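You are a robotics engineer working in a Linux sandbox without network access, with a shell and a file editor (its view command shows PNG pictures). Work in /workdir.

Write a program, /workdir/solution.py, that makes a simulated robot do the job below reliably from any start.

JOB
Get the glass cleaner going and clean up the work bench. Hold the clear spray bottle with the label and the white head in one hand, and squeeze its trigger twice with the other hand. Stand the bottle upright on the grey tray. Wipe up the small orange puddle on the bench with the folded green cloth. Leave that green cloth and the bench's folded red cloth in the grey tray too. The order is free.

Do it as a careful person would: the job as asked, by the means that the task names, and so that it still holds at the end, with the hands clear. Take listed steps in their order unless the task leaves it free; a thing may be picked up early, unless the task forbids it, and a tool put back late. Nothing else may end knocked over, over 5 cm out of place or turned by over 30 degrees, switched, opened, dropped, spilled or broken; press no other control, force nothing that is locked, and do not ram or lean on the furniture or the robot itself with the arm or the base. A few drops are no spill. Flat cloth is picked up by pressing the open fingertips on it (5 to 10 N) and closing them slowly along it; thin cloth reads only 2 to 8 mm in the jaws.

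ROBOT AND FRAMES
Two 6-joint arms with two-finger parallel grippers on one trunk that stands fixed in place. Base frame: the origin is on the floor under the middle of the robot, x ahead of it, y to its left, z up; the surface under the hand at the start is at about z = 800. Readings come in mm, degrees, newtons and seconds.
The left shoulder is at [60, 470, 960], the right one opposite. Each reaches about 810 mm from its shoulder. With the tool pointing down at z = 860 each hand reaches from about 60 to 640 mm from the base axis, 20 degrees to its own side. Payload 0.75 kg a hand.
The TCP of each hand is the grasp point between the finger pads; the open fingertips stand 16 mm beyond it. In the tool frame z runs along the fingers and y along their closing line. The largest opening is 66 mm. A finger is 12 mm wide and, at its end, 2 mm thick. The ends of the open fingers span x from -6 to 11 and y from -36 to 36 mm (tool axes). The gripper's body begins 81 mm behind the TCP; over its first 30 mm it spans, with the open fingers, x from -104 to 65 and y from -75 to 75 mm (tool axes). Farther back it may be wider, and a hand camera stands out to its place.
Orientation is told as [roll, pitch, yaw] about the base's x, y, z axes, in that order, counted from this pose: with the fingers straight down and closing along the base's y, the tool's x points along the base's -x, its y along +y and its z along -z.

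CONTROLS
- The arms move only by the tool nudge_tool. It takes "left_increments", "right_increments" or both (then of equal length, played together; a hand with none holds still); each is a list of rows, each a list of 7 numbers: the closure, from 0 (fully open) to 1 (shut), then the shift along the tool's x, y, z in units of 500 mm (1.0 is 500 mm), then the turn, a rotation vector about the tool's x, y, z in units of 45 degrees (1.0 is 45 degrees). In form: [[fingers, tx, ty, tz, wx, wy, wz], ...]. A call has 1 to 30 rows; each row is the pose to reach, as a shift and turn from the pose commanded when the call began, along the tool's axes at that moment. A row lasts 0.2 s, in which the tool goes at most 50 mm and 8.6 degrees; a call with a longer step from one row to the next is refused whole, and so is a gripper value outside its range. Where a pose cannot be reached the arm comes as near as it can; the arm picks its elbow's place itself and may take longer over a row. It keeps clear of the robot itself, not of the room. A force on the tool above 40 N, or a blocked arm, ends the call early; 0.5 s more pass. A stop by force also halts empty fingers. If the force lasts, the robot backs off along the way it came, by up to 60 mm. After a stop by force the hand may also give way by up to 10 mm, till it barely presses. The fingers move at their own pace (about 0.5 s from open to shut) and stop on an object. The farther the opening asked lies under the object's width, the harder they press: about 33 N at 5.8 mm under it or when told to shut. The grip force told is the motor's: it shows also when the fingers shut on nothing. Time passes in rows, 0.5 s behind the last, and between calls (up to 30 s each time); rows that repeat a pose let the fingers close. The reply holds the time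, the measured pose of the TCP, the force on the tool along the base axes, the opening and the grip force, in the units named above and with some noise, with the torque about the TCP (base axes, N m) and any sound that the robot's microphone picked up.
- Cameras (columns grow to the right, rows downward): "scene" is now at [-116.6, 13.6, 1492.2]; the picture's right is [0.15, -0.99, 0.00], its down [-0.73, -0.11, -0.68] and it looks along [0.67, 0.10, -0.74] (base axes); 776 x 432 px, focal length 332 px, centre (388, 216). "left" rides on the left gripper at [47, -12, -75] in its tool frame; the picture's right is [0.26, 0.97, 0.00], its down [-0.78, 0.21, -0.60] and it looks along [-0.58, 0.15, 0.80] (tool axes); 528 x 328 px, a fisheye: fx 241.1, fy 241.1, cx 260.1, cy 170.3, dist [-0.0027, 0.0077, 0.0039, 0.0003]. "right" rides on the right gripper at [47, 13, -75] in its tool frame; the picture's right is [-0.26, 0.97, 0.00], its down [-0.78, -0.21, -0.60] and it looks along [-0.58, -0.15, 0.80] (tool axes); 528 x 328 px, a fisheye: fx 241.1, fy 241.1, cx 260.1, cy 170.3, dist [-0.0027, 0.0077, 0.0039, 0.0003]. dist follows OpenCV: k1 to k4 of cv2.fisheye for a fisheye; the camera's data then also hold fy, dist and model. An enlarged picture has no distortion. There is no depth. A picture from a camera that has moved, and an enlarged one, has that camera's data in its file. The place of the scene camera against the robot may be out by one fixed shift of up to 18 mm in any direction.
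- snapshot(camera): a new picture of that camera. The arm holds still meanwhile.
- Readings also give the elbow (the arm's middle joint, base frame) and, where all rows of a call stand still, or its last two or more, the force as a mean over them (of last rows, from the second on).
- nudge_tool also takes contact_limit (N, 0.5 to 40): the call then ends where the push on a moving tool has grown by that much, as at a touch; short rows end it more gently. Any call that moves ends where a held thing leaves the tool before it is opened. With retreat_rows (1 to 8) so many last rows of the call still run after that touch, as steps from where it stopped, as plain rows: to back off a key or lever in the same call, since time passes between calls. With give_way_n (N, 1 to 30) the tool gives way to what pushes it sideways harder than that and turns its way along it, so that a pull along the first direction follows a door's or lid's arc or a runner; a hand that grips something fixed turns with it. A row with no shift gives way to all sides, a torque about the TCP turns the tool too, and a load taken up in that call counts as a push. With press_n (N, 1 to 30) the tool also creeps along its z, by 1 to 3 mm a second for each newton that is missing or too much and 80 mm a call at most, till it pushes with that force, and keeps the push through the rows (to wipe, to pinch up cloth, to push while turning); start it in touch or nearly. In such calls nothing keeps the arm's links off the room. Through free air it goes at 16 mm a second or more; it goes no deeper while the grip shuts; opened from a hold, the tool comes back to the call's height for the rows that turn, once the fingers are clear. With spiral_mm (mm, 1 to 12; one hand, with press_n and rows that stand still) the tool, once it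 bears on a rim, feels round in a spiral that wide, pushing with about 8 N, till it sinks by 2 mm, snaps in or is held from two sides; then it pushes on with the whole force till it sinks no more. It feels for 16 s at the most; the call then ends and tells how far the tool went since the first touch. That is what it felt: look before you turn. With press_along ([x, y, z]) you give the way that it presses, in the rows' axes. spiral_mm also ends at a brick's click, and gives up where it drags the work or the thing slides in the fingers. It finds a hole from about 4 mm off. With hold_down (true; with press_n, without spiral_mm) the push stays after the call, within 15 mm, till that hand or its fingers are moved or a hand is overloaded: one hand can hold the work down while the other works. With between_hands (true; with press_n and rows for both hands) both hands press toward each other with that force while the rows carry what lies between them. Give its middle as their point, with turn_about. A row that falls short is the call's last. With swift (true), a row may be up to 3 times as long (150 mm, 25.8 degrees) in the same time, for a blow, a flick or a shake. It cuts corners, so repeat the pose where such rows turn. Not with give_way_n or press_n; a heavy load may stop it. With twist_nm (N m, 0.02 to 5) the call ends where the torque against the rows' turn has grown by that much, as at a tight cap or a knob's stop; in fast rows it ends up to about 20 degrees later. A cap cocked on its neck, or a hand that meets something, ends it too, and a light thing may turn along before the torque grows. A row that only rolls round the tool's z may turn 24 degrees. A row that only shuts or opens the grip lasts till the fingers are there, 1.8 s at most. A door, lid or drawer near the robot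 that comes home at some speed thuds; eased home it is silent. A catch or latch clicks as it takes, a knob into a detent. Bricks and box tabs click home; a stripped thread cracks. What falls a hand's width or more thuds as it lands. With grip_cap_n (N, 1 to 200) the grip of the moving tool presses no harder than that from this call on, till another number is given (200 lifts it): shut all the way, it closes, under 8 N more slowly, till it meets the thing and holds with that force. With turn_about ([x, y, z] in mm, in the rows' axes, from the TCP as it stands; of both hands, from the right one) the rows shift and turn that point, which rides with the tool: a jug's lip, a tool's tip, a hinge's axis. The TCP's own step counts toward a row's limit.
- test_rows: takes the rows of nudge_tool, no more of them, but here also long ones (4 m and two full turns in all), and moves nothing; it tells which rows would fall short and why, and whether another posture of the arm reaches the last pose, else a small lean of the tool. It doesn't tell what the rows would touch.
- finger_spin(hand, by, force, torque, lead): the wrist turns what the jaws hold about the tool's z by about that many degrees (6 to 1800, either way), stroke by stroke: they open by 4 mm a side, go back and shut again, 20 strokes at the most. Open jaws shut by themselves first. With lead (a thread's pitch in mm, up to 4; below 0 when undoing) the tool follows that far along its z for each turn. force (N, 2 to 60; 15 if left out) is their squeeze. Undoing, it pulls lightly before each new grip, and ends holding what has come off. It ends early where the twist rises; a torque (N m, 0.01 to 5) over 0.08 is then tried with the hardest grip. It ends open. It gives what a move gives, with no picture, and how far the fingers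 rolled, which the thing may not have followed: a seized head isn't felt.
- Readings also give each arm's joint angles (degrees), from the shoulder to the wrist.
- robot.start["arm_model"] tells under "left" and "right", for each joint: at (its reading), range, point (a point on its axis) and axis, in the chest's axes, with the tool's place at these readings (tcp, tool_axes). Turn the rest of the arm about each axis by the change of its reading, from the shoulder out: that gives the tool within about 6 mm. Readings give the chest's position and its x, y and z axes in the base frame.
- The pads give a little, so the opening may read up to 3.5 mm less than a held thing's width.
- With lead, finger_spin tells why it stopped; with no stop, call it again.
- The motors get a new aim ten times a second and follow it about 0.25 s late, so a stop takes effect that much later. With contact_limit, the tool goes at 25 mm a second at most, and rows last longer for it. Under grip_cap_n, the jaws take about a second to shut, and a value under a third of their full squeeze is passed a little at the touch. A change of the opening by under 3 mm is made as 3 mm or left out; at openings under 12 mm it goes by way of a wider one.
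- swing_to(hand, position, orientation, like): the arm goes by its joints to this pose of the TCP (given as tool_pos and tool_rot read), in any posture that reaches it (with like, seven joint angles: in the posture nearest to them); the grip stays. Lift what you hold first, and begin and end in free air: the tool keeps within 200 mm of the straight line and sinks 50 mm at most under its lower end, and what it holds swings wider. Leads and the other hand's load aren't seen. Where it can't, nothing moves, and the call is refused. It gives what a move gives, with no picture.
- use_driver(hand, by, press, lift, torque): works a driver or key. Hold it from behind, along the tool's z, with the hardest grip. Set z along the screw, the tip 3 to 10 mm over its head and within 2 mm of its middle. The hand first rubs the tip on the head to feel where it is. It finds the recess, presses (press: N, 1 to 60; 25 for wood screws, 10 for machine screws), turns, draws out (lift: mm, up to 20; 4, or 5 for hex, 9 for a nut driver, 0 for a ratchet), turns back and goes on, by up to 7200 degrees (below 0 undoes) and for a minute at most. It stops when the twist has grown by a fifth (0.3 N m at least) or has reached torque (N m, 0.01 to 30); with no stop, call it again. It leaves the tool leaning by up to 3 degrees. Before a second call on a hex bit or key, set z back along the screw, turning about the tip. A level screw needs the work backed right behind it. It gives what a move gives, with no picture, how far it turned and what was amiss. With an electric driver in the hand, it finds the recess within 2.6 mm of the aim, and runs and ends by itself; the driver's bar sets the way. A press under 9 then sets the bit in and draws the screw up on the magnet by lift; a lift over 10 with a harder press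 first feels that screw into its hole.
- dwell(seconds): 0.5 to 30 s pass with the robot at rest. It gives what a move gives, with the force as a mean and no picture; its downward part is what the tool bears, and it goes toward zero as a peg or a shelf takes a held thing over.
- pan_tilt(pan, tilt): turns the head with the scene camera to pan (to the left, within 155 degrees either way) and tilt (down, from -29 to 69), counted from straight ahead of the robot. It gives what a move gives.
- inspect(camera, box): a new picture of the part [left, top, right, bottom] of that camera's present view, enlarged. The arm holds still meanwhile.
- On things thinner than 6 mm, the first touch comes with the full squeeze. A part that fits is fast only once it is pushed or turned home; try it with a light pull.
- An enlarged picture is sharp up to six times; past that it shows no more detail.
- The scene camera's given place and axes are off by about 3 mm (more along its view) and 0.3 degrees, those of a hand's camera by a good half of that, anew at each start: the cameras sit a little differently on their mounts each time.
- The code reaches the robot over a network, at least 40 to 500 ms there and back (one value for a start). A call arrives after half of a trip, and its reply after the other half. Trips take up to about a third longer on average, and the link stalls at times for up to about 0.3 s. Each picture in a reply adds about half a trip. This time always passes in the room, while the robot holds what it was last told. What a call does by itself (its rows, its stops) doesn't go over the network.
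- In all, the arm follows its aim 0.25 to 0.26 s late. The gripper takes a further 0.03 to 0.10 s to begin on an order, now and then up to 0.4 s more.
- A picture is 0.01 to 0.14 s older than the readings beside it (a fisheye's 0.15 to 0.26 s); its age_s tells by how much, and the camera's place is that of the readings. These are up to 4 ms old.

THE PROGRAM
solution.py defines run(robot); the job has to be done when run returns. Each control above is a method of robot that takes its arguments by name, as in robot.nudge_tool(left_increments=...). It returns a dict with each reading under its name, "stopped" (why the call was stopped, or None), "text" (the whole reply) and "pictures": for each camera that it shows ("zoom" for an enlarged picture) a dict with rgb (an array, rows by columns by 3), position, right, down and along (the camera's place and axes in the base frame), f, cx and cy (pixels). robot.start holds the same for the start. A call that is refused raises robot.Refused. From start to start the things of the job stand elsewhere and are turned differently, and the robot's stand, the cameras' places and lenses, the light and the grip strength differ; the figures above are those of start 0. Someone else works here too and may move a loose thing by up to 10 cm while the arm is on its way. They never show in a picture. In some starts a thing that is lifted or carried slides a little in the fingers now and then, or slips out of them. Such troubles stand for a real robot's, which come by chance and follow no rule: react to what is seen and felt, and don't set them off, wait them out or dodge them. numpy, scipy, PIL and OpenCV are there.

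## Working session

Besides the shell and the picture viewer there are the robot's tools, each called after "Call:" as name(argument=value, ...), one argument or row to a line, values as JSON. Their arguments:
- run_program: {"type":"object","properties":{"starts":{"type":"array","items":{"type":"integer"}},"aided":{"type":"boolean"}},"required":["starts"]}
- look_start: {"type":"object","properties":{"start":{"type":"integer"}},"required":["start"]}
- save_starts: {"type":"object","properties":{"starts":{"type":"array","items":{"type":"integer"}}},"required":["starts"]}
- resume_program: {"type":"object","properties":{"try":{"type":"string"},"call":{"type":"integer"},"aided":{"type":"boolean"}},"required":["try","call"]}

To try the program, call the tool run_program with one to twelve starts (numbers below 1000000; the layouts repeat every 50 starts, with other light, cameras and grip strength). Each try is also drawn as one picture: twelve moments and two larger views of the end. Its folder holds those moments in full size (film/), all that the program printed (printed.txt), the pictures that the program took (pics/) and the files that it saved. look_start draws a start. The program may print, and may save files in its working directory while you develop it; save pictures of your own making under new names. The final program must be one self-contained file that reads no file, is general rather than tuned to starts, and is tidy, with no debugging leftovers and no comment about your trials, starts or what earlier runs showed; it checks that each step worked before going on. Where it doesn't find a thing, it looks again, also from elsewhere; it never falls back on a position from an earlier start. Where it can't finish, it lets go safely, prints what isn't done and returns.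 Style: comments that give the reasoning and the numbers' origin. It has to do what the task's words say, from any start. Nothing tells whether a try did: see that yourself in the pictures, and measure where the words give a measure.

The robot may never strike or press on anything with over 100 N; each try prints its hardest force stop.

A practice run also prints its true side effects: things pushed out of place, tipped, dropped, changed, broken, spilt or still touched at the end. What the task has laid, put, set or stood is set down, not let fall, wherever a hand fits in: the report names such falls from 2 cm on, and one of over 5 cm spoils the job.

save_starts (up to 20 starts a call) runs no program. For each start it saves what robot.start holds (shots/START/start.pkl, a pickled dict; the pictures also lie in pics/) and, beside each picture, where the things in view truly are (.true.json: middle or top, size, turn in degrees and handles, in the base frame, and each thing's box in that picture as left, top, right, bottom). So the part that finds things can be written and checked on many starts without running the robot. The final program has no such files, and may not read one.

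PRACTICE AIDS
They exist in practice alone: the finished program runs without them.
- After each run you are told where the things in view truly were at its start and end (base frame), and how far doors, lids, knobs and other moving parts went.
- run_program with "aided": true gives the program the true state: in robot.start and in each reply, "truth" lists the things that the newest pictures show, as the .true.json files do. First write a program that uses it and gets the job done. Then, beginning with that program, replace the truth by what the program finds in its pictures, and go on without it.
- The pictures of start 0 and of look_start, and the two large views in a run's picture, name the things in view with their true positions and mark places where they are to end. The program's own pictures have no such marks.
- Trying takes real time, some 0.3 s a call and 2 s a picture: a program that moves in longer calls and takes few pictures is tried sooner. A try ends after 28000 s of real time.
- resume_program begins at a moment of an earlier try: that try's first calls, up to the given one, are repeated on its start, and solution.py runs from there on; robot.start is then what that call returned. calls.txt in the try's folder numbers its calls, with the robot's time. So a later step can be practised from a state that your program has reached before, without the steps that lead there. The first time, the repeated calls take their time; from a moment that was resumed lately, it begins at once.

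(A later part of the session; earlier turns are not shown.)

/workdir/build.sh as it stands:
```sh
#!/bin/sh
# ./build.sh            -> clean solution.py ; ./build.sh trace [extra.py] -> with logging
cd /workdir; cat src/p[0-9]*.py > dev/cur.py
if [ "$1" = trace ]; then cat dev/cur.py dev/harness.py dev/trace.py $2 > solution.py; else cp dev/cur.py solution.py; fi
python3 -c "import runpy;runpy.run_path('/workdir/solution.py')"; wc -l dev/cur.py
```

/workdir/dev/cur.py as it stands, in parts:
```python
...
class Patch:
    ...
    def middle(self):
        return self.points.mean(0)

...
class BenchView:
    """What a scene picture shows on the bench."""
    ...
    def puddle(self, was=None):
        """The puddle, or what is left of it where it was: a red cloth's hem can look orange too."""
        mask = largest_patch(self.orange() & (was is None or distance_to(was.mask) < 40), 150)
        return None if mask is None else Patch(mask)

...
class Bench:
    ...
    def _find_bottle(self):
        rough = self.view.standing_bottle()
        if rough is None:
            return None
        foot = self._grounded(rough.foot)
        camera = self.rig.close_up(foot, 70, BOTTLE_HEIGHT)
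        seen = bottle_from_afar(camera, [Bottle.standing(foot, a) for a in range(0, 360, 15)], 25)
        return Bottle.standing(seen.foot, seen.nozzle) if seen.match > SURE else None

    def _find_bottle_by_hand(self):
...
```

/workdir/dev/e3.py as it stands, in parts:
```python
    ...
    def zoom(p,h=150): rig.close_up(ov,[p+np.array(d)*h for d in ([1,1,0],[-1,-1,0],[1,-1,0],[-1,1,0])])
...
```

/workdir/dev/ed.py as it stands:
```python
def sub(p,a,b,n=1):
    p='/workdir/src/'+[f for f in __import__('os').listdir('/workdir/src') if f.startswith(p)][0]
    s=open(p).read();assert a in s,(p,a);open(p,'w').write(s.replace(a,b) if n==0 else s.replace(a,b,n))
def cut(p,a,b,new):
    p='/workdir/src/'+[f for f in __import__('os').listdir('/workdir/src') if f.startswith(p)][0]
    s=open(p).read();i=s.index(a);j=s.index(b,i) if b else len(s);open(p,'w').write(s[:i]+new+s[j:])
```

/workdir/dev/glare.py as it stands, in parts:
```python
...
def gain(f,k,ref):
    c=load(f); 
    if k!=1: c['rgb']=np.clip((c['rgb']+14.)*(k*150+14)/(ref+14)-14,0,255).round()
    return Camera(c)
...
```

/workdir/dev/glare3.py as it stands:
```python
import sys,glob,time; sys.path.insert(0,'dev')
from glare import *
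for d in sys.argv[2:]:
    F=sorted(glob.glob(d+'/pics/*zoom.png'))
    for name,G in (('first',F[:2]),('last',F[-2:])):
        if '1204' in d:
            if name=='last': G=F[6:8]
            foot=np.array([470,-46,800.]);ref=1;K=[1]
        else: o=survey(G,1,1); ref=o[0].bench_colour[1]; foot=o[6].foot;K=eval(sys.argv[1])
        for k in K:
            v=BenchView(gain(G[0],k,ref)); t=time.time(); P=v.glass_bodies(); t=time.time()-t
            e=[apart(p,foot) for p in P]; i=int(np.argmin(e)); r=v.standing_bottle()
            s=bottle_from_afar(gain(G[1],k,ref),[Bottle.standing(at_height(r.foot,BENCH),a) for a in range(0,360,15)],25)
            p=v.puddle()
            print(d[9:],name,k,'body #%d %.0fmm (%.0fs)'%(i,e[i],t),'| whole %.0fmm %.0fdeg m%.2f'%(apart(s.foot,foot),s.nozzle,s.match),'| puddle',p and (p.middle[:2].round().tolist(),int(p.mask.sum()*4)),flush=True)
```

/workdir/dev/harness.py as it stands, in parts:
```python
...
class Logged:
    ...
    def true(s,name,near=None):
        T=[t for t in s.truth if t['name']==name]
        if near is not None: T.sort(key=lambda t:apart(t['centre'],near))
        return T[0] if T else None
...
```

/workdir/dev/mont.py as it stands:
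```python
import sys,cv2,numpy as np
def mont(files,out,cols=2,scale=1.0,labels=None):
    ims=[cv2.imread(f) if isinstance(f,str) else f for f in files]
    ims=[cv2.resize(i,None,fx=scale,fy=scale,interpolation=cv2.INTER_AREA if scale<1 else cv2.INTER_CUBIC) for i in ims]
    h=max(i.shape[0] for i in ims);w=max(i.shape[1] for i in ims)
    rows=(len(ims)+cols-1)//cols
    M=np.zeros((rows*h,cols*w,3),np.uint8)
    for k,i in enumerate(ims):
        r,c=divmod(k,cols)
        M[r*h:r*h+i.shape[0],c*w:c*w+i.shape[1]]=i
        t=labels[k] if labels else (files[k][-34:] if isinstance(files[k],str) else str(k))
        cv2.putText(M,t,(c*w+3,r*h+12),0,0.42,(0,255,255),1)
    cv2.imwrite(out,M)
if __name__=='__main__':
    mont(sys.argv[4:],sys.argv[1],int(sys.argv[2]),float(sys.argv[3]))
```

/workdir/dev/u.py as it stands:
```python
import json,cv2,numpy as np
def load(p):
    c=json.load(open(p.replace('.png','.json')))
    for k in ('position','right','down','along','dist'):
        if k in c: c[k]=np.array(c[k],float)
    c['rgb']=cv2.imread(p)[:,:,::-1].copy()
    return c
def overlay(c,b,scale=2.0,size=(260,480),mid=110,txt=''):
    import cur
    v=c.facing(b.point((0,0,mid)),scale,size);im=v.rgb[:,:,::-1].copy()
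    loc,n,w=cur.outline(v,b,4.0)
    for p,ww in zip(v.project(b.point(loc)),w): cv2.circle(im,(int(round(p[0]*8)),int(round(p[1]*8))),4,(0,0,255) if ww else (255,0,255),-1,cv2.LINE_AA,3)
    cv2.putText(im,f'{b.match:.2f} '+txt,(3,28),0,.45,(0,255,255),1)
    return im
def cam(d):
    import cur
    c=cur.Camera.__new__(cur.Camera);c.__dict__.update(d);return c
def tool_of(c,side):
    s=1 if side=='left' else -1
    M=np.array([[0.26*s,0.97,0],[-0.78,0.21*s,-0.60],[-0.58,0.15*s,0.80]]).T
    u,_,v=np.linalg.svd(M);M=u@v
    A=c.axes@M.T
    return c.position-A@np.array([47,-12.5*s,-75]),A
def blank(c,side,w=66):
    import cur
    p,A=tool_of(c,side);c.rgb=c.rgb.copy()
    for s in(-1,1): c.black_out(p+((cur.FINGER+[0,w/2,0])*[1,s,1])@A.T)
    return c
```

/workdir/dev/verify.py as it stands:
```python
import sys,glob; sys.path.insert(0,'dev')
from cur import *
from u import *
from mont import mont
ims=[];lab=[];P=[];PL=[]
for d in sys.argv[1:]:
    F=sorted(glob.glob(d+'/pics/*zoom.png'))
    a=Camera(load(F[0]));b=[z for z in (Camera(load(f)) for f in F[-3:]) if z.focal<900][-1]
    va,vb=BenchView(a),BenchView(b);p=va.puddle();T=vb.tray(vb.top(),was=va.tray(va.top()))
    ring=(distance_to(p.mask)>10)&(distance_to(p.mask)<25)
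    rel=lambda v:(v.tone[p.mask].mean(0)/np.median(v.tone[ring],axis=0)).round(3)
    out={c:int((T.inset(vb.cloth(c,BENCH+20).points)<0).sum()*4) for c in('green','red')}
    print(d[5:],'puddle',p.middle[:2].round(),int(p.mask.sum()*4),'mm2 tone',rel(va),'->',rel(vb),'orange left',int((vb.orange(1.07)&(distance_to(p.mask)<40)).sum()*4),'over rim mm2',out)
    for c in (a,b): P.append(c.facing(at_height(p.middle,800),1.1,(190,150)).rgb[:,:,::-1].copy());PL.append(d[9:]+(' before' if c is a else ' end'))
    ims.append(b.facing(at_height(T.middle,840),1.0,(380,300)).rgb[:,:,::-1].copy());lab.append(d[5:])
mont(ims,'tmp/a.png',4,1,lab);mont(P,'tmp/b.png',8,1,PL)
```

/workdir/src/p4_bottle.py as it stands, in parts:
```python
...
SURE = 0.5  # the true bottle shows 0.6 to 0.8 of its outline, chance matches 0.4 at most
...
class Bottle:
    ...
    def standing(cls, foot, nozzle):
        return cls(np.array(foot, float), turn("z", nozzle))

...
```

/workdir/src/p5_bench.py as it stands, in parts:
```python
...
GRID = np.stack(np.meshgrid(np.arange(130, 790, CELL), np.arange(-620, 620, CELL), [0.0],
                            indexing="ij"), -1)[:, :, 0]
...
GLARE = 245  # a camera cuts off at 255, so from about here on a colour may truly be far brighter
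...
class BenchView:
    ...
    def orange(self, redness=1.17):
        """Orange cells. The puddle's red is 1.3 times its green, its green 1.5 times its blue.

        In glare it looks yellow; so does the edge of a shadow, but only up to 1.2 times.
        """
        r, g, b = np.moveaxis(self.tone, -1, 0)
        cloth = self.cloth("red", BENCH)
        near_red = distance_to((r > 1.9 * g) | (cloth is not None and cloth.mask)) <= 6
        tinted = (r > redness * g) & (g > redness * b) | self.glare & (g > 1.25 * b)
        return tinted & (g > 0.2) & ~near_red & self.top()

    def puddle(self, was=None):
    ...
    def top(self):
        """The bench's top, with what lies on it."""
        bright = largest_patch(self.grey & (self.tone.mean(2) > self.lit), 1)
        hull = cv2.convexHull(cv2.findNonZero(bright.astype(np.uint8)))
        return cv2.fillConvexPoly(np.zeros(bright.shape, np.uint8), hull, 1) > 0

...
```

```bash
cd /workdir && ls shots | head -80 | tr '\n' ' '; ls shots/2000 shots/2000/pics; python3 - <<'E'
import json,glob
f=glob.glob('/workdir/shots/2000/**/*.true.json',recursive=True)
print(f); d=json.load(open([x for x in f if 'scene' in x][0])); print(json.dumps(d)[:2500])
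E
```

```text
0 1 10 11 12 13 14 15 16 17 18 19 2 2000 2001 2002 2003 2004 2005 2006 2007 2008 2009 2010 2011 2012 2013 2014 2015 2016 2017 2018 2019 3 4 5 6 7 8 9 shots/2000:
pics
start.pkl

shots/2000/pics:
000_left.json
000_left.png
000_left.true.json
000_right.json
000_right.png
000_right.true.json
000_scene.json
000_scene.png
000_scene.true.json
['/workdir/shots/2000/pics/000_scene.true.json', '/workdir/shots/2000/pics/000_right.true.json', '/workdir/shots/2000/pics/000_left.true.json']
{"time_s": 0.0, "things": [{"name": "labelled spray bottle", "centre": [480.0, 0.0, 882.0], "size": [48.0, 47.0, 164.0], "yaw": -90.0, "tilt": 0, "foot_top_z": [800.0, 964.0], "box": [345, 171, 364, 210]}, {"name": "labelled spray trigger", "centre": [480.0, 25.0, 974.0], "handles": [[480.0, 31.0, 966.0]], "moves": "turns", "axis": [-1.0, 0.0, 0.0], "pivot": [480.0, 21.0, 991.0], "now": -0.0, "shut_open": [0.0, 22.0], "box": [339, 162, 345, 171]}, {"name": "tray", "centre": [367.0, 265.0, 808.0], "size": [255.0, 205.0, 16.0], "yaw": -100.0, "tilt": 0, "foot_top_z": [800.0, 816.0], "box": [210, 214, 316, 276]}, {"name": "cleaning cloth", "centre": [504.0, -153.0, 809.0], "corners": [[566.0, -244.0, 805.0], [561.0, -54.0, 802.0], [429.0, -69.0, 810.0], [447.0, -249.0, 820.0]], "top_z": 829.0, "own_corners": [[445.0, -54.0, 802.0], [444.0, -70.0, 807.0], [429.0, -69.0, 810.0], [454.0, -58.0, 816.0]], "lies_open": 0.29, "box": [371, 177, 437, 214]}, {"name": "cleaning cloth", "centre": [569.0, 119.0, 806.0], "corners": [[642.0, 172.0, 803.0], [516.0, 191.0, 802.0], [499.0, 70.0, 818.0], [621.0, 50.0, 801.0]], "top_z": 827.0, "own_corners": [[516.0, 191.0, 802.0], [512.0, 180.0, 802.0], [512.0, 182.0, 806.0], [521.0, 189.0, 807.0]], "lies_open": 0.27, "box": [297, 174, 340, 204]}, {"name":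 "labelled spray head", "centre": [480.0, 6.0, 906.0], "size": [64.0, 28.0, 197.0], "yaw": -90.0, "tilt": 0, "foot_top_z": [808.0, 1005.0], "box": [336, 153, 361, 187]}]}
```

```bash
cd /workdir && cat src/p[0-9]*.py > dev/cur.py && python3 - <<'E'
import sys,glob; sys.path.insert(0,'dev')
from glare import *
P=[]
for d in sorted(glob.glob('runs/01[4569]_*')+glob.glob('runs/020_*')):
    F=sorted(glob.glob(d+'/pics/*zoom.png'))
    v=BenchView(gain(F[0],1,1)); p=v.puddle()
    P.append((*p.middle[:2],np.linalg.norm(p.points,axis=1).max(),p.mask.sum()*4))
P=np.array(P); print(len(P),P.min(0),P.max(0))
E
```

```text
60 [ 332.91610738 -205.71287129  364.02197736 1712.        ] [ 390.97966102    8.24679487  464.48681359 2552.        ]
```

```bash
cd /workdir && python3 - <<'E'
import sys; sys.path.insert(0,'dev')
from ed import *
sub('p5',"        return tinted & (g > 0.2) & ~near_red & self.top()\n","        in_reach = np.linalg.norm(GRID, axis=2) < 640  # as given for a hand that points down\n        return tinted & (g > 0.2) & ~near_red & in_reach & self.top()\n")
sub('p9',"""        return Bottle.standing(seen.foot, seen.nozzle) if seen.match > SURE else None
""","""        # Glare gives soft shadows sharp edges, which raises chance matches by 0.1.
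        least = SURE + (0.1 if self.view.bench_colour.max() > GLARE else 0.0)
        return Bottle.standing(seen.foot, seen.nozzle) if seen.match > least else None
""")
E
./build.sh trace; time python3 dev/glare3.py 1.6,1.9,2.6 runs/020_start1204 runs/020_start1000 runs/020_start1153 runs/020_start1412
```

```text
1806 dev/cur.py
start1204 first 1 body #0 2mm (16s) | whole 226mm 94deg m0.28 | puddle ([342.0, -148.0], 1916)
start1204 last 1 body #0 3mm (15s) | whole 318mm 0deg m0.00 | puddle ([342.0, -147.0], 1920)
start1000 first 1.6 body #0 4mm (14s) | whole 0mm 87deg m0.70 | puddle ([348.0, -102.0], 2452)
start1000 first 1.9 body #0 4mm (13s) | whole 123mm 3deg m0.48 | puddle ([348.0, -102.0], 2664)
start1000 first 2.6 body #1 4mm (13s) | whole 128mm 3deg m0.42 | puddle ([348.0, -102.0], 1752)
start1000 last 1.6 body #0 0mm (13s) | whole 2mm 90deg m0.89 | puddle None
start1000 last 1.9 body #0 0mm (13s) | whole 2mm 90deg m0.89 | puddle None
start1000 last 2.6 body #0 0mm (13s) | whole 2mm 90deg m0.84 | puddle None
start1153 first 1.6 body #0 4mm (13s) | whole 0mm 88deg m0.62 | puddle ([339.0, -2.0], 2472)
start1153 first 1.9 body #0 4mm (13s) | whole 99mm -168deg m0.35 | puddle ([339.0, -2.0], 2608)
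start1153 first 2.6 body #1 4mm (13s) | whole 87mm 165deg m0.32 | puddle ([339.0, -3.0], 2060)
start1153 last 1.6 body #0 1mm (12s) | whole 0mm 92deg m0.86 | puddle None
start1153 last 1.9 body #0 1mm (11s) | whole 0mm 92deg m0.85 | puddle None
start1153 last 2.6 body #0 1mm (11s) | whole 2mm 92deg m0.79 | puddle None
start1412 first 1.6 body #0 4mm (11s) | whole 0mm 87deg m0.68 | puddle ([344.0, -150.0], 2432)
start1412 first 1.9 body #0 4mm (11s) | whole 143mm -9deg m0.42 | puddle ([344.0, -150.0], 2592)
start1412 first 2.6 body #0 4mm (11s) | whole 409mm 0deg m0.00 | puddle ([337.0, -160.0], 252)
start1412 last 1.6 body #0 1mm (13s) | whole 0mm 85deg m0.77 | puddle None
start1412 last 1.9 body #0 1mm (12s) | whole 0mm 86deg m0.60 | puddle None
start1412 last 2.6 body #0 1mm (13s) | whole 0mm 86deg m0.52 | puddle None
real	6m3.970s
user	5m43.592s
sys	0m27.888s
```

Call:
run_program(
  starts=[1204],
  aided=true,
)

```text
start 1204: the program ran to its end; ended at 523 s after 238 calls; force stops 0; side effects: none; picture: runs/022_start1204/film.png
truly, at the start (base frame, mm): labelled spray bottle middle [480.0, -50.0, 882.0], turned -90.0 degrees; labelled spray trigger middle [480.0, -25.0, 974.0], turned to -0.0 degrees (shut 0.0, open 22.0); tray middle [338.0, 163.0, 808.0], turned 94.0 degrees; cleaning cloth middle [504.0, -203.0, 809.0], its own corners [[445.0, -104.0, 802.0], [444.0, -120.0, 807.0], [429.0, -119.0, 810.0], [454.0, -108.0, 816.0]], 29% lying open; cleaning cloth middle [569.0, 69.0, 806.0], its own corners [[516.0, 141.0, 802.0], [512.0, 130.0, 802.0], [512.0, 132.0, 806.0], [521.0, 139.0, 807.0]], 27% lying open; labelled spray head middle [480.0, -44.0, 906.0], turned -90.0 degrees
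truly, at the end (base frame, mm): labelled spray bottle middle [291.0, 86.0, 886.0], turned -85.0 degrees; labelled spray trigger middle [289.0, 111.0, 978.0], turned to -0.0 degrees (shut 0.0, open 22.0); tray middle [338.0, 163.0, 808.0], turned 94.0 degrees; cleaning cloth middle [376.0, 173.0, 826.0], its own corners [[354.0, 230.0, 817.0], [324.0, 237.0, 816.0], [305.0, 242.0, 816.0], [324.0, 264.0, 836.0]], 24% lying open; cleaning cloth middle [311.0, 185.0, 810.0], its own corners [[246.0, 244.0, 806.0], [245.0, 233.0, 806.0], [244.0, 238.0, 810.0], [253.0, 247.0, 811.0]], 26% lying open; labelled spray head middle [291.0, 92.0, 910.0], turned -85.0 degrees
truly, parts that move: labelled spray trigger turns from 0 (shut) to 22 (open) degrees: -0 at the start, -0 to 22 on the way, -0 at the end; hand wash bottle pump slides from 0 (shut) to 13 (open) mm: -0 at the start, -0 to -0 on the way, -0 at the end; right cupboard door turns from 0 (shut) to 95 (open) degrees: 0 at the start, 0 to 0 on the way, 0 at the end; left cupboard door turns from 0 (shut) to 95 (open) degrees: 0 at the start, 0 to 0 on the way, 0 at the end; top right drawer slides from 0 (shut) to 400 (open) mm: 0 at the start, 0 to 0 on the way, 0 at the end; top left drawer slides from 0 (shut) to 400 (open) mm: 0 at the start, 0 to 0 on the way, 0 at the end
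All steps are done.
real 1649
```

```bash
cd /workdir; grep -v '^  #' runs/022_start1204/dev.txt | awk '/afar/{c++; if(c>3 && prev~/afar/) {prev=$0; next}} !/afar/{c=0} {print; prev=$0}' | cut -c1-190 | head -170
```

```text
> Job.work
> Job.clear_and_survey
    afar [341.8 -69.4 800.1] -7 t1.6 m0.30 TRUE [480.0, -50.0, 882.0] 90.0 t0 -0.0
    afar [ 642.5 -284.2  800. ] -41 t0.2 m0.28 TRUE [480.0, -50.0, 882.0] 90.0 t0 -0.0
    afar [330.2 -74.7 800. ] 2 t0.7 m0.31 TRUE [480.0, -50.0, 882.0] 90.0 t0 -0.0
    bottle_from_hand [498.2 -61.  793.1] 10 t2.9 m0.33 TRUE [480.0, -50.0, 882.0] 90.0 t0 -0.0 (1.7s)
    bottle_from_hand [500.8 -61.2 787.8] 28 t4.2 m0.41 TRUE [480.0, -50.0, 882.0] 90.0 t0 -0.0 (1.9s)
    bottle_from_hand [498.3 -64.6 786.8] 63 t5.8 m0.48 TRUE [480.0, -50.0, 882.0] 90.0 t0 -0.0 (1.7s)
    bottle_from_hand [497.  -62.8 796.6] 88 t3.5 m0.63 TRUE [480.0, -50.0, 882.0] 90.0 t0 -0.0 (2.0s)
    bottle_from_hand [504.5 -58.1 783.4] 125 t4.3 m0.42 TRUE [480.0, -50.0, 882.0] 90.0 t0 -0.0 (1.9s)
    bottle_from_hand [504.6 -57.8 782.9] 139 t4.4 m0.40 TRUE [480.0, -50.0, 882.0] 90.0 t0 -0.0 (1.9s)
    bottle_from_hand [503.4 -59.  785.8] 177 t4.2 m0.36 TRUE [480.0, -50.0, 882.0] 90.0 t0 -0.0 (1.7s)
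    bottle_from_hand [503.4 -58.7 785.5] -148 t4.1 m0.39 TRUE [480.0, -50.0, 882.0] 90.0 t0 -0.0 (1.7s)
    bottle_from_hand [501.3 -60.3 789.5] -121 t3.9 m0.39 TRUE [480.0, -50.0, 882.0] 90.0 t0 -0.0 (1.7s)
    bottle_from_hand [499.2 -61.5 793.4] -101 t3.7 m0.43 TRUE [480.0, -50.0, 882.0] 90.0 t0 -0.0 (1.8s)
    bottle_from_hand [499.  -61.5 793.9] -87 t3.6 m0.36 TRUE [480.0, -50.0, 882.0] 90.0 t0 -0.0 (1.9s)
    bottle_from_hand [499.6 -60.9 790.9] -21 t3.5 m0.26 TRUE [480.0, -50.0, 882.0] 90.0 t0 -0.0 (1.6s)
  SURVEY tray (array([326., 164.]), 94) bottle (array([472.2, -46.6, 800. ]), 88) ('green', (array([ 492.8, -197. ]), 25524, 94, 0.0)) ('red', (array([559.7,  69.6]), 13580, 173, 0.0)) wiped
> Job.wipe
> ClothHand.pinch 93.69138598442078
    afar [ 661.6 -180.6  800.1] 85 t2.0 m0.26 TRUE [480.0, -50.0, 882.0] 90.0 t0 -0.0
    cloth_offset [ 17.  -14.6   0. ] (0.1s)
    afar [ 515.6 -120.2  800.1] 80 t2.4 m0.22 TRUE [480.0, -50.0, 882.0] 90.0 t0 -0.0
    cloth_offset [ 14.5 -12.6   0. ] (0.1s)
> ClothHand.wipe
    afar [ 408.4 -156.3  800.1] 103 t2.3 m0.28 TRUE [480.0, -50.0, 882.0] 90.0 t0 -0.0
> ClothHand.slide_toward
> Job.clear_and_survey
    afar [129.1 -85.  800.1] 86 t1.9 m0.31 TRUE [480.0, -50.0, 882.0] 90.0 t0 -0.0
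    afar [107.  -84.3 800. ] 91 t0.4 m0.39 TRUE [480.0, -50.0, 882.0] 90.0 t0 -0.0
    afar [206.7   9.4 800. ] 3 t0.6 m0.40 TRUE [480.0, -50.0, 882.0] 90.0 t0 -0.0
    bottle_from_hand [499.3 -60.4 789.7] 11 t3.1 m0.34 TRUE [480.0, -50.0, 882.0] 90.0 t0 -0.0 (1.9s)
    bottle_from_hand [499.9 -61.5 788.9] 28 t3.9 m0.39 TRUE [480.0, -50.0, 882.0] 90.0 t0 -0.0 (1.8s)
    bottle_from_hand [497.7 -62.8 792.3] 73 t3.6 m0.48 TRUE [480.0, -50.0, 882.0] 90.0 t0 -0.0 (1.9s)
    bottle_from_hand [496.5 -62.5 795.8] 88 t3.3 m0.61 TRUE [480.0, -50.0, 882.0] 90.0 t0 -0.0 (1.8s)
    bottle_from_hand [500.6 -60.7 789.1] 112 t3.9 m0.42 TRUE [480.0, -50.0, 882.0] 90.0 t0 -0.0 (1.8s)
    bottle_from_hand [503.  -59.  784.9] 140 t4.2 m0.39 TRUE [480.0, -50.0, 882.0] 90.0 t0 -0.0 (1.9s)
    bottle_from_hand [502.8 -58.3 784.4] -179 t3.7 m0.35 TRUE [480.0, -50.0, 882.0] 90.0 t0 -0.0 (2.0s)
    bottle_from_hand [ 460.  -107.7  784.3] -148 t7.1 m0.43 TRUE [480.0, -50.0, 882.0] 90.0 t0 -0.0 (1.6s)
    bottle_from_hand [500.4 -60.3 788.8] -121 t3.7 m0.37 TRUE [480.0, -50.0, 882.0] 90.0 t0 -0.0 (1.8s)
    bottle_from_hand [497.5 -61.9 794.4] -95 t3.4 m0.39 TRUE [480.0, -50.0, 882.0] 90.0 t0 -0.0 (1.8s)
    bottle_from_hand [498.3 -61.5 792.9] -86 t3.5 m0.34 TRUE [480.0, -50.0, 882.0] 90.0 t0 -0.0 (2.0s)
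    bottle_from_hand [516.2 -44.5 804.3] -19 t6.1 m0.26 TRUE [480.0, -50.0, 882.0] 90.0 t0 -0.0 (1.8s)
  SURVEY tray (array([326., 164.]), 94) bottle (array([472.1, -46.6, 800. ]), 88) ('green', (array([313.2, -85.6]), 23524, 96, 0.0)) ('red', (array([559.2,  69.5]), 13660, 173, 0.0)) wiped T
> Job.tidy_cloth red
> ClothHand.pinch 262.87498474121094
    afar [557.6  30.  800.3] 55 t3.2 m0.23 TRUE [480.0, -50.0, 882.0] 90.0 t0 -0.0
    cloth_offset [19.6 -9.2  0. ] (0.1s)
    afar [468.8  67.8 800. ] 100 t0.4 m0.27 TRUE [480.0, -50.0, 882.0] 90.0 t0 -0.0
    cloth_offset [17.8 -9.8  0. ] (0.1s)
> ClothHand.lay_in_tray
    afar [610.2  44.  800.2] 92 t2.6 m0.33 TRUE [480.0, -50.0, 882.0] 90.0 t0 -0.0
    LAY red [299.  187.7] long 4
    afar [614.7  15.8 800. ] 72 t1.2 m0.23 TRUE [480.0, -50.0, 882.0] 90.0 t0 -0.0
> Job.clear_and_survey
    afar [208.3  16.2 800. ] 10 t0.6 m0.44 TRUE [480.0, -50.0, 882.0] 90.0 t0 -0.0
    afar [106.  -76.9 800. ] -91 t0.1 m0.39 TRUE [480.0, -50.0, 882.0] 90.0 t0 -0.0
    afar [206.7  11.9 800. ] 5 t1.1 m0.39 TRUE [480.0, -50.0, 882.0] 90.0 t0 -0.0
    bottle_from_hand [495.7 -62.8 796.6] 9 t2.9 m0.30 TRUE [480.0, -50.0, 882.0] 90.0 t0 -0.0 (1.3s)
    bottle_from_hand [497.4 -63.2 794.4] 29 t3.7 m0.32 TRUE [480.0, -50.0, 882.0] 90.0 t0 -0.0 (1.2s)
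    bottle_from_hand [496.7 -63.2 795.9] 87 t3.4 m0.56 TRUE [480.0, -50.0, 882.0] 90.0 t0 -0.0 (1.3s)
    bottle_from_hand [496.8 -63.2 796. ] 88 t3.4 m0.57 TRUE [480.0, -50.0, 882.0] 90.0 t0 -0.0 (1.2s)
    bottle_from_hand [497.4 -62.6 795.2] 89 t3.4 m0.56 TRUE [480.0, -50.0, 882.0] 90.0 t0 -0.0 (1.3s)
    bottle_from_hand [503.2 -59.1 784.4] 141 t4.2 m0.34 TRUE [480.0, -50.0, 882.0] 90.0 t0 -0.0 (1.3s)
    bottle_from_hand [502.6 -59.1 785.1] -180 t3.8 m0.33 TRUE [480.0, -50.0, 882.0] 90.0 t0 -0.0 (1.4s)
    bottle_from_hand [501.9 -59.8 786.9] -151 t3.8 m0.31 TRUE [480.0, -50.0, 882.0] 90.0 t0 -0.0 (1.2s)
    bottle_from_hand [499.6 -61.7 791.3] -121 t3.8 m0.36 TRUE [480.0, -50.0, 882.0] 90.0 t0 -0.0 (1.3s)
    bottle_from_hand [499.8 -61.3 790.9] -101 t3.8 m0.39 TRUE [480.0, -50.0, 882.0] 90.0 t0 -0.0 (1.2s)
    bottle_from_hand [499.5 -61.2 791.1] -78 t3.5 m0.26 TRUE [480.0, -50.0, 882.0] 90.0 t0 -0.0 (1.4s)
    bottle_from_hand [514.1 -46.8 807.8] -16 t5.5 m0.28 TRUE [480.0, -50.0, 882.0] 90.0 t0 -0.0 (1.3s)
  SURVEY tray (array([326., 164.]), 94) bottle (array([472.2, -46.8, 800. ]), 88) ('green', (array([313.2, -85.8]), 23528, 97, 0.0)) ('red', (array([311.1, 187.3]), 13488, 4, 1.0)) wiped Tru
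> Job.tidy_cloth green
> ClothHand.pinch 186.70983695983887
    afar [469.1 -51.5 800. ] 123 t0.3 m0.24 TRUE [480.0, -50.0, 882.0] 90.0 t0 -0.0
    cloth_offset [  9.1 -22.2   0. ] (0.0s)
    afar [386.3 -61.5 800.1] 140 t1.7 m0.27 TRUE [480.0, -50.0, 882.0] 90.0 t0 -0.0
    cloth_offset [  7.3 -24.3   0. ] (0.0s)
> ClothHand.lay_in_tray
    afar [ 316. -122.  800.] 114 t1.3 m0.22 TRUE [480.0, -50.0, 882.0] 90.0 t0 -0.0
    LAY green [360.1 188.1] long 94
    afar [612.1  35.1 800. ] 93 t1.2 m0.22 TRUE [480.0, -50.0, 882.0] 90.0 t0 -0.0
> Job.clear_and_survey
    afar [ 663.6 -307.4  800.1] 137 t2.2 m0.29 TRUE [480.0, -50.0, 882.0] 90.0 t0 -0.0
    afar [ 654.8 -289.7  800. ] 107 t0.3 m0.28 TRUE [480.0, -50.0, 882.0] 90.0 t0 -0.0
    afar [113.5 146.8 800. ] -87 t1.2 m0.24 TRUE [480.0, -50.0, 882.0] 90.0 t0 -0.0
    bottle_from_hand [496.3 -61.7 795.2] 8 t2.6 m0.32 TRUE [480.0, -50.0, 882.0] 90.0 t0 -0.0 (1.4s)
    bottle_from_hand [496.5 -63.8 796.2] 29 t3.6 m0.35 TRUE [480.0, -50.0, 882.0] 90.0 t0 -0.0 (1.4s)
    bottle_from_hand [497.2 -63.1 795.2] 88 t3.5 m0.56 TRUE [480.0, -50.0, 882.0] 90.0 t0 -0.0 (1.4s)
    bottle_from_hand [497.4 -62.6 795. ] 88 t3.4 m0.57 TRUE [480.0, -50.0, 882.0] 90.0 t0 -0.0 (1.3s)
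    bottle_from_hand [497.6 -62.6 794.8] 90 t3.5 m0.57 TRUE [480.0, -50.0, 882.0] 90.0 t0 -0.0 (1.4s)
    bottle_from_hand [503.8 -57.9 782.5] 145 t4.2 m0.34 TRUE [480.0, -50.0, 882.0] 90.0 t0 -0.0 (1.3s)
    bottle_from_hand [503.5 -58.2 783.2] -179 t4.1 m0.33 TRUE [480.0, -50.0, 882.0] 90.0 t0 -0.0 (1.4s)
    bottle_from_hand [ 429.8 -128.5  806.9] -145 t5.6 m0.42 TRUE [480.0, -50.0, 882.0] 90.0 t0 -0.0 (1.2s)
    bottle_from_hand [500.3 -60.8 789.4] -123 t3.7 m0.39 TRUE [480.0, -50.0, 882.0] 90.0 t0 -0.0 (1.3s)
    bottle_from_hand [500.  -60.8 790.2] -102 t3.6 m0.41 TRUE [480.0, -50.0, 882.0] 90.0 t0 -0.0 (1.3s)
    bottle_from_hand [497.2 -62.6 795. ] -61 t3.3 m0.27 TRUE [480.0, -50.0, 882.0] 90.0 t0 -0.0 (1.4s)
    bottle_from_hand [500.1 -60.5 789.1] -27 t3.5 m0.25 TRUE [480.0, -50.0, 882.0] 90.0 t0 -0.0 (1.4s)
  SURVEY tray (array([326., 164.]), 94) bottle (array([472.1, -46.8, 800. ]), 88) ('green', (array([375.3, 181. ]), 19532, 97, 1.0)) ('red', (array([286.7, 182.5]), 8284, 98, 1.0)) wiped Tru
> Job.prime
> BottleHand.take 92.97506348351206
    afar [613.4  17.8 800. ] 73 t0.4 m0.22 TRUE [480.0, -50.0, 882.0] 90.0 t0 -0.0
    bottle_from_hand [459.4 -49.  784.1] 90 t3.6 m0.68 TRUE [480.0, -50.0, 882.0] 90.0 t0 -0.0 (1.0s)
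    bottle_from_hand [463.5 -37.  787.8] 95 t0.8 m0.73 TRUE [480.0, -50.0, 882.0] 90.0 t0 -0.0 (0.2s)
    bottle_from_hand [464.6 -43.4 788.3] 95 t2.4 m0.81 TRUE [480.0, -50.0, 882.0] 90.0 t0 -0.0 (0.2s)
    bottle_from_hand [466.5 -43.1 789.8] 92 t2.4 m0.71 TRUE [480.0, -50.0, 882.0] 90.0 t0 -0.0 (0.3s)
    afar [508.6 -95.3 800.2] 85 t4.2 m0.25 TRUE [479.0, -50.0, 882.0] 91.0 t0 -0.0
> BottleHand.present
    afar [ 468.9 -119.9  849.2] 67 t13.6 m0.25 TRUE [477.0, -51.0, 914.0] 91.0 t1 -0.0
    afar [467.5 -98.4 841.9] 68 t1.1 m0.23 TRUE [474.0, -57.0, 911.0] 72.0 t2 -0.0
> BottleHand.check_grip
    label 0.94 (33, 43)
    bottle_from_hand [465.3 -52.6 835.1] 76 t1.9 m0.77 TRUE [474.0, -57.0, 912.0] 72.0 t2 -0.0 (1.3s)
    bottle_from_hand [463.  -50.2 833.3] 74 t2.4 m0.80 TRUE [473.0, -57.0, 913.0] 72.0 t2 -0.0 (0.2s)
    bottle_from_hand [463.2 -50.1 833.1] 76 t2.5 m0.76 TRUE [473.0, -57.0, 913.0] 72.0 t2 -0.0 (0.2s)
    bottle_from_hand [464.3 -50.5 833.3] 77 t2.2 m0.77 TRUE [473.0, -57.0, 913.0] 72.0 t2 -0.0 (0.2s)
    bottle_from_hand [467.  -53.4 832.2] 74 t1.4 m0.77 TRUE [474.0, -58.0, 914.0] 71.0 t2 -0.0 (0.2s)
> BottleHand.check_grip
    label 0.9 (33, 43)
    squeeze True (7.4s)
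    bottle_from_hand [467.  -50.9 833.2] 74 t2.4 m0.74 TRUE [474.0, -58.0, 914.0] 72.0 t2 -0.0 (0.2s)
> BottleHand.check_grip
    label 0.91 (31, 42)
    squeeze True (8.2s)
> BottleHand.stand_in_tray
    afar [ 468.  -112.3  837.4] 63 t11.9 m0.25 TRUE [473.0, -58.0, 917.0] 72.0 t2 -0.0
    afar [401.5 -69.5 769.5] 88 t8.9 m0.28 TRUE [411.0, -11.0, 913.0] 80.0 t2 -0.0
    afar [345.2 -29.4 762.9] 100 t9.0 m0.27 TRUE [352.0, 36.0, 911.0] 87.0 t2 -0.0
> Job.clear_and_survey
    afar [281.8  86.9 804. ] 94 t0.1 m0.60 TRUE [291.0, 86.0, 886.0] 95.0 t0 -0.0
    afar [281.4  87.5 804. ] 94 t0.1 m0.61 TRUE [291.0, 86.0, 886.0] 95.0 t0 -0.0
  SURVEY tray (array([326., 164.]), 94) bottle (array([281.4,  87.5, 804. ]), 94) ('green', (array([371.4, 207. ]), 14240, 95, 1.0)) ('red', (array([286.8, 180.6]), 8512, 96, 1.0)) wiped Tru
```

View /workdir/runs/022_start1204/film.png

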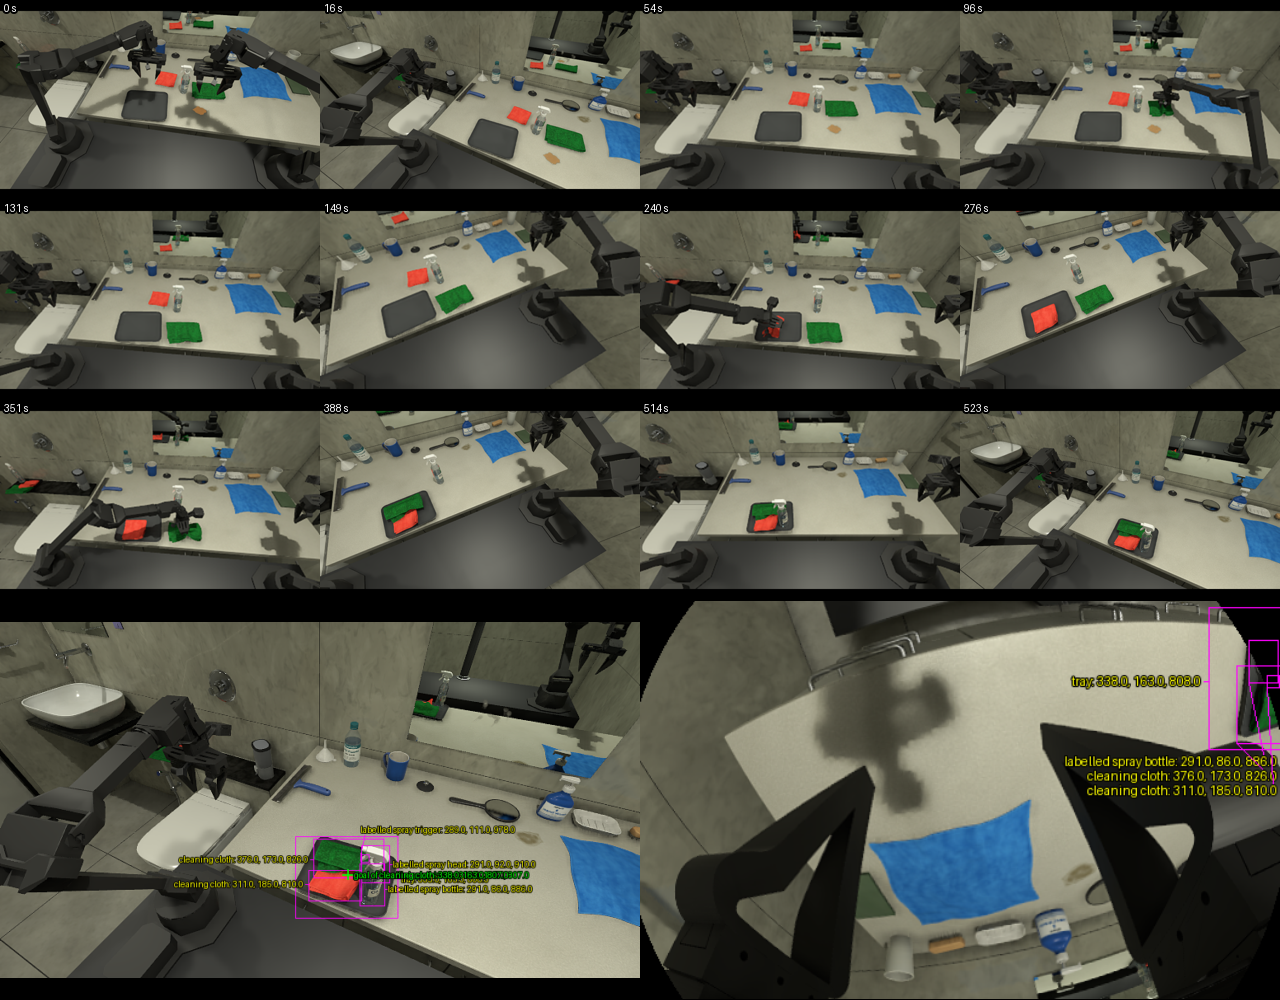

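```bash
cd /workdir && ./build.sh && mkdir -p tmp/src_023 && cp src/* tmp/src_023/ && awk 'length>100{print FILENAME": "FNR}' solution.py; python3 -m pyflakes solution.py 2>&1 | head; python3 - <<'E'
import ast,re
s=open('/workdir/solution.py').read();t=ast.parse(s)
names=set()
for n in ast.walk(t):
    if isinstance(n,(ast.FunctionDef,ast.ClassDef)): names.add(n.name)
    if isinstance(n,ast.Name) and isinstance(n.ctx,ast.Store): names.add(n.id)
    if isinstance(n,ast.Attribute) and isinstance(n.ctx,ast.Store): names.add(n.attr)
    if isinstance(n,ast.alias): names.add(n.asname or n.name)
print([n for n in names if len(re.findall(r'\b'+re.escape(n)+r'\b',s))<2])
print(re.findall(r'.*(?:open\(|truth|pickle|imwrite).*',s))
E
python3 dev/verify.py $(ls -d runs/020_* | grep -v 1204) runs/022_start1204; md5sum solution.py
```

```text
1806 dev/cur.py
python3.13: No module named pyflakes
[]
[]
020_start1000 puddle [ 348. -102.] 2476 mm2 tone [0.903 0.714 0.526] -> [0.996 0.997 0.997] orange left 0 over rim mm2 {'green': 0, 'red': 88}
020_start1056 puddle [342.  -8.] 2516 mm2 tone [0.914 0.709 0.522] -> [0.978 0.978 0.975] orange left 0 over rim mm2 {'green': 0, 'red': 248}
020_start1102 puddle [337.  -7.] 2524 mm2 tone [0.915 0.711 0.526] -> [0.98  0.981 0.98 ] orange left 0 over rim mm2 {'green': 0, 'red': 0}
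020_start1153 puddle [339.  -2.] 2496 mm2 tone [0.917 0.712 0.521] -> [0.983 0.982 0.98 ] orange left 0 over rim mm2 {'green': 0, 'red': 0}
020_start1255 puddle [ 344. -144.] 2444 mm2 tone [0.901 0.707 0.516] -> [1. 1. 1.] orange left 0 over rim mm2 {'green': 0, 'red': 0}
020_start1307 puddle [344. -50.] 2476 mm2 tone [0.908 0.713 0.528] -> [1.004 1.004 1.003] orange left 0 over rim mm2 {'green': 0, 'red': 0}
020_start1359 puddle [341.  -3.] 2472 mm2 tone [0.913 0.709 0.521] -> [0.98  0.981 0.98 ] orange left 0 over rim mm2 {'green': 0, 'red': 300}
020_start1412 puddle [ 344. -150.] 2488 mm2 tone [0.899 0.705 0.518] -> [0.996 0.997 0.997] orange left 0 over rim mm2 {'green': 0, 'red': 0}
020_start1465 puddle [344. -53.] 2460 mm2 tone [0.91  0.714 0.525] -> [1.009 1.009 1.01 ] orange left 0 over rim mm2 {'green': 0, 'red': 176}
020_start1519 puddle [343. -50.] 2384 mm2 tone [0.913 0.726 0.534] -> [1.007 1.007 1.007] orange left 0 over rim mm2 {'green': 0, 'red': 0}
020_start1589 puddle [ 336. -144.] 1896 mm2 tone [0.89  0.726 0.56 ] -> [0.998 0.998 0.997] orange left 0 over rim mm2 {'green': 16, 'red': 72}
022_start1204 puddle [ 342. -148.] 1916 mm2 tone [0.999 0.999 0.767] -> [1. 1. 1.] orange left 0 over rim mm2 {'green': 0, 'red': 0}
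46f123a49ffb402c0a60a82a0355e8cb  solution.py
```

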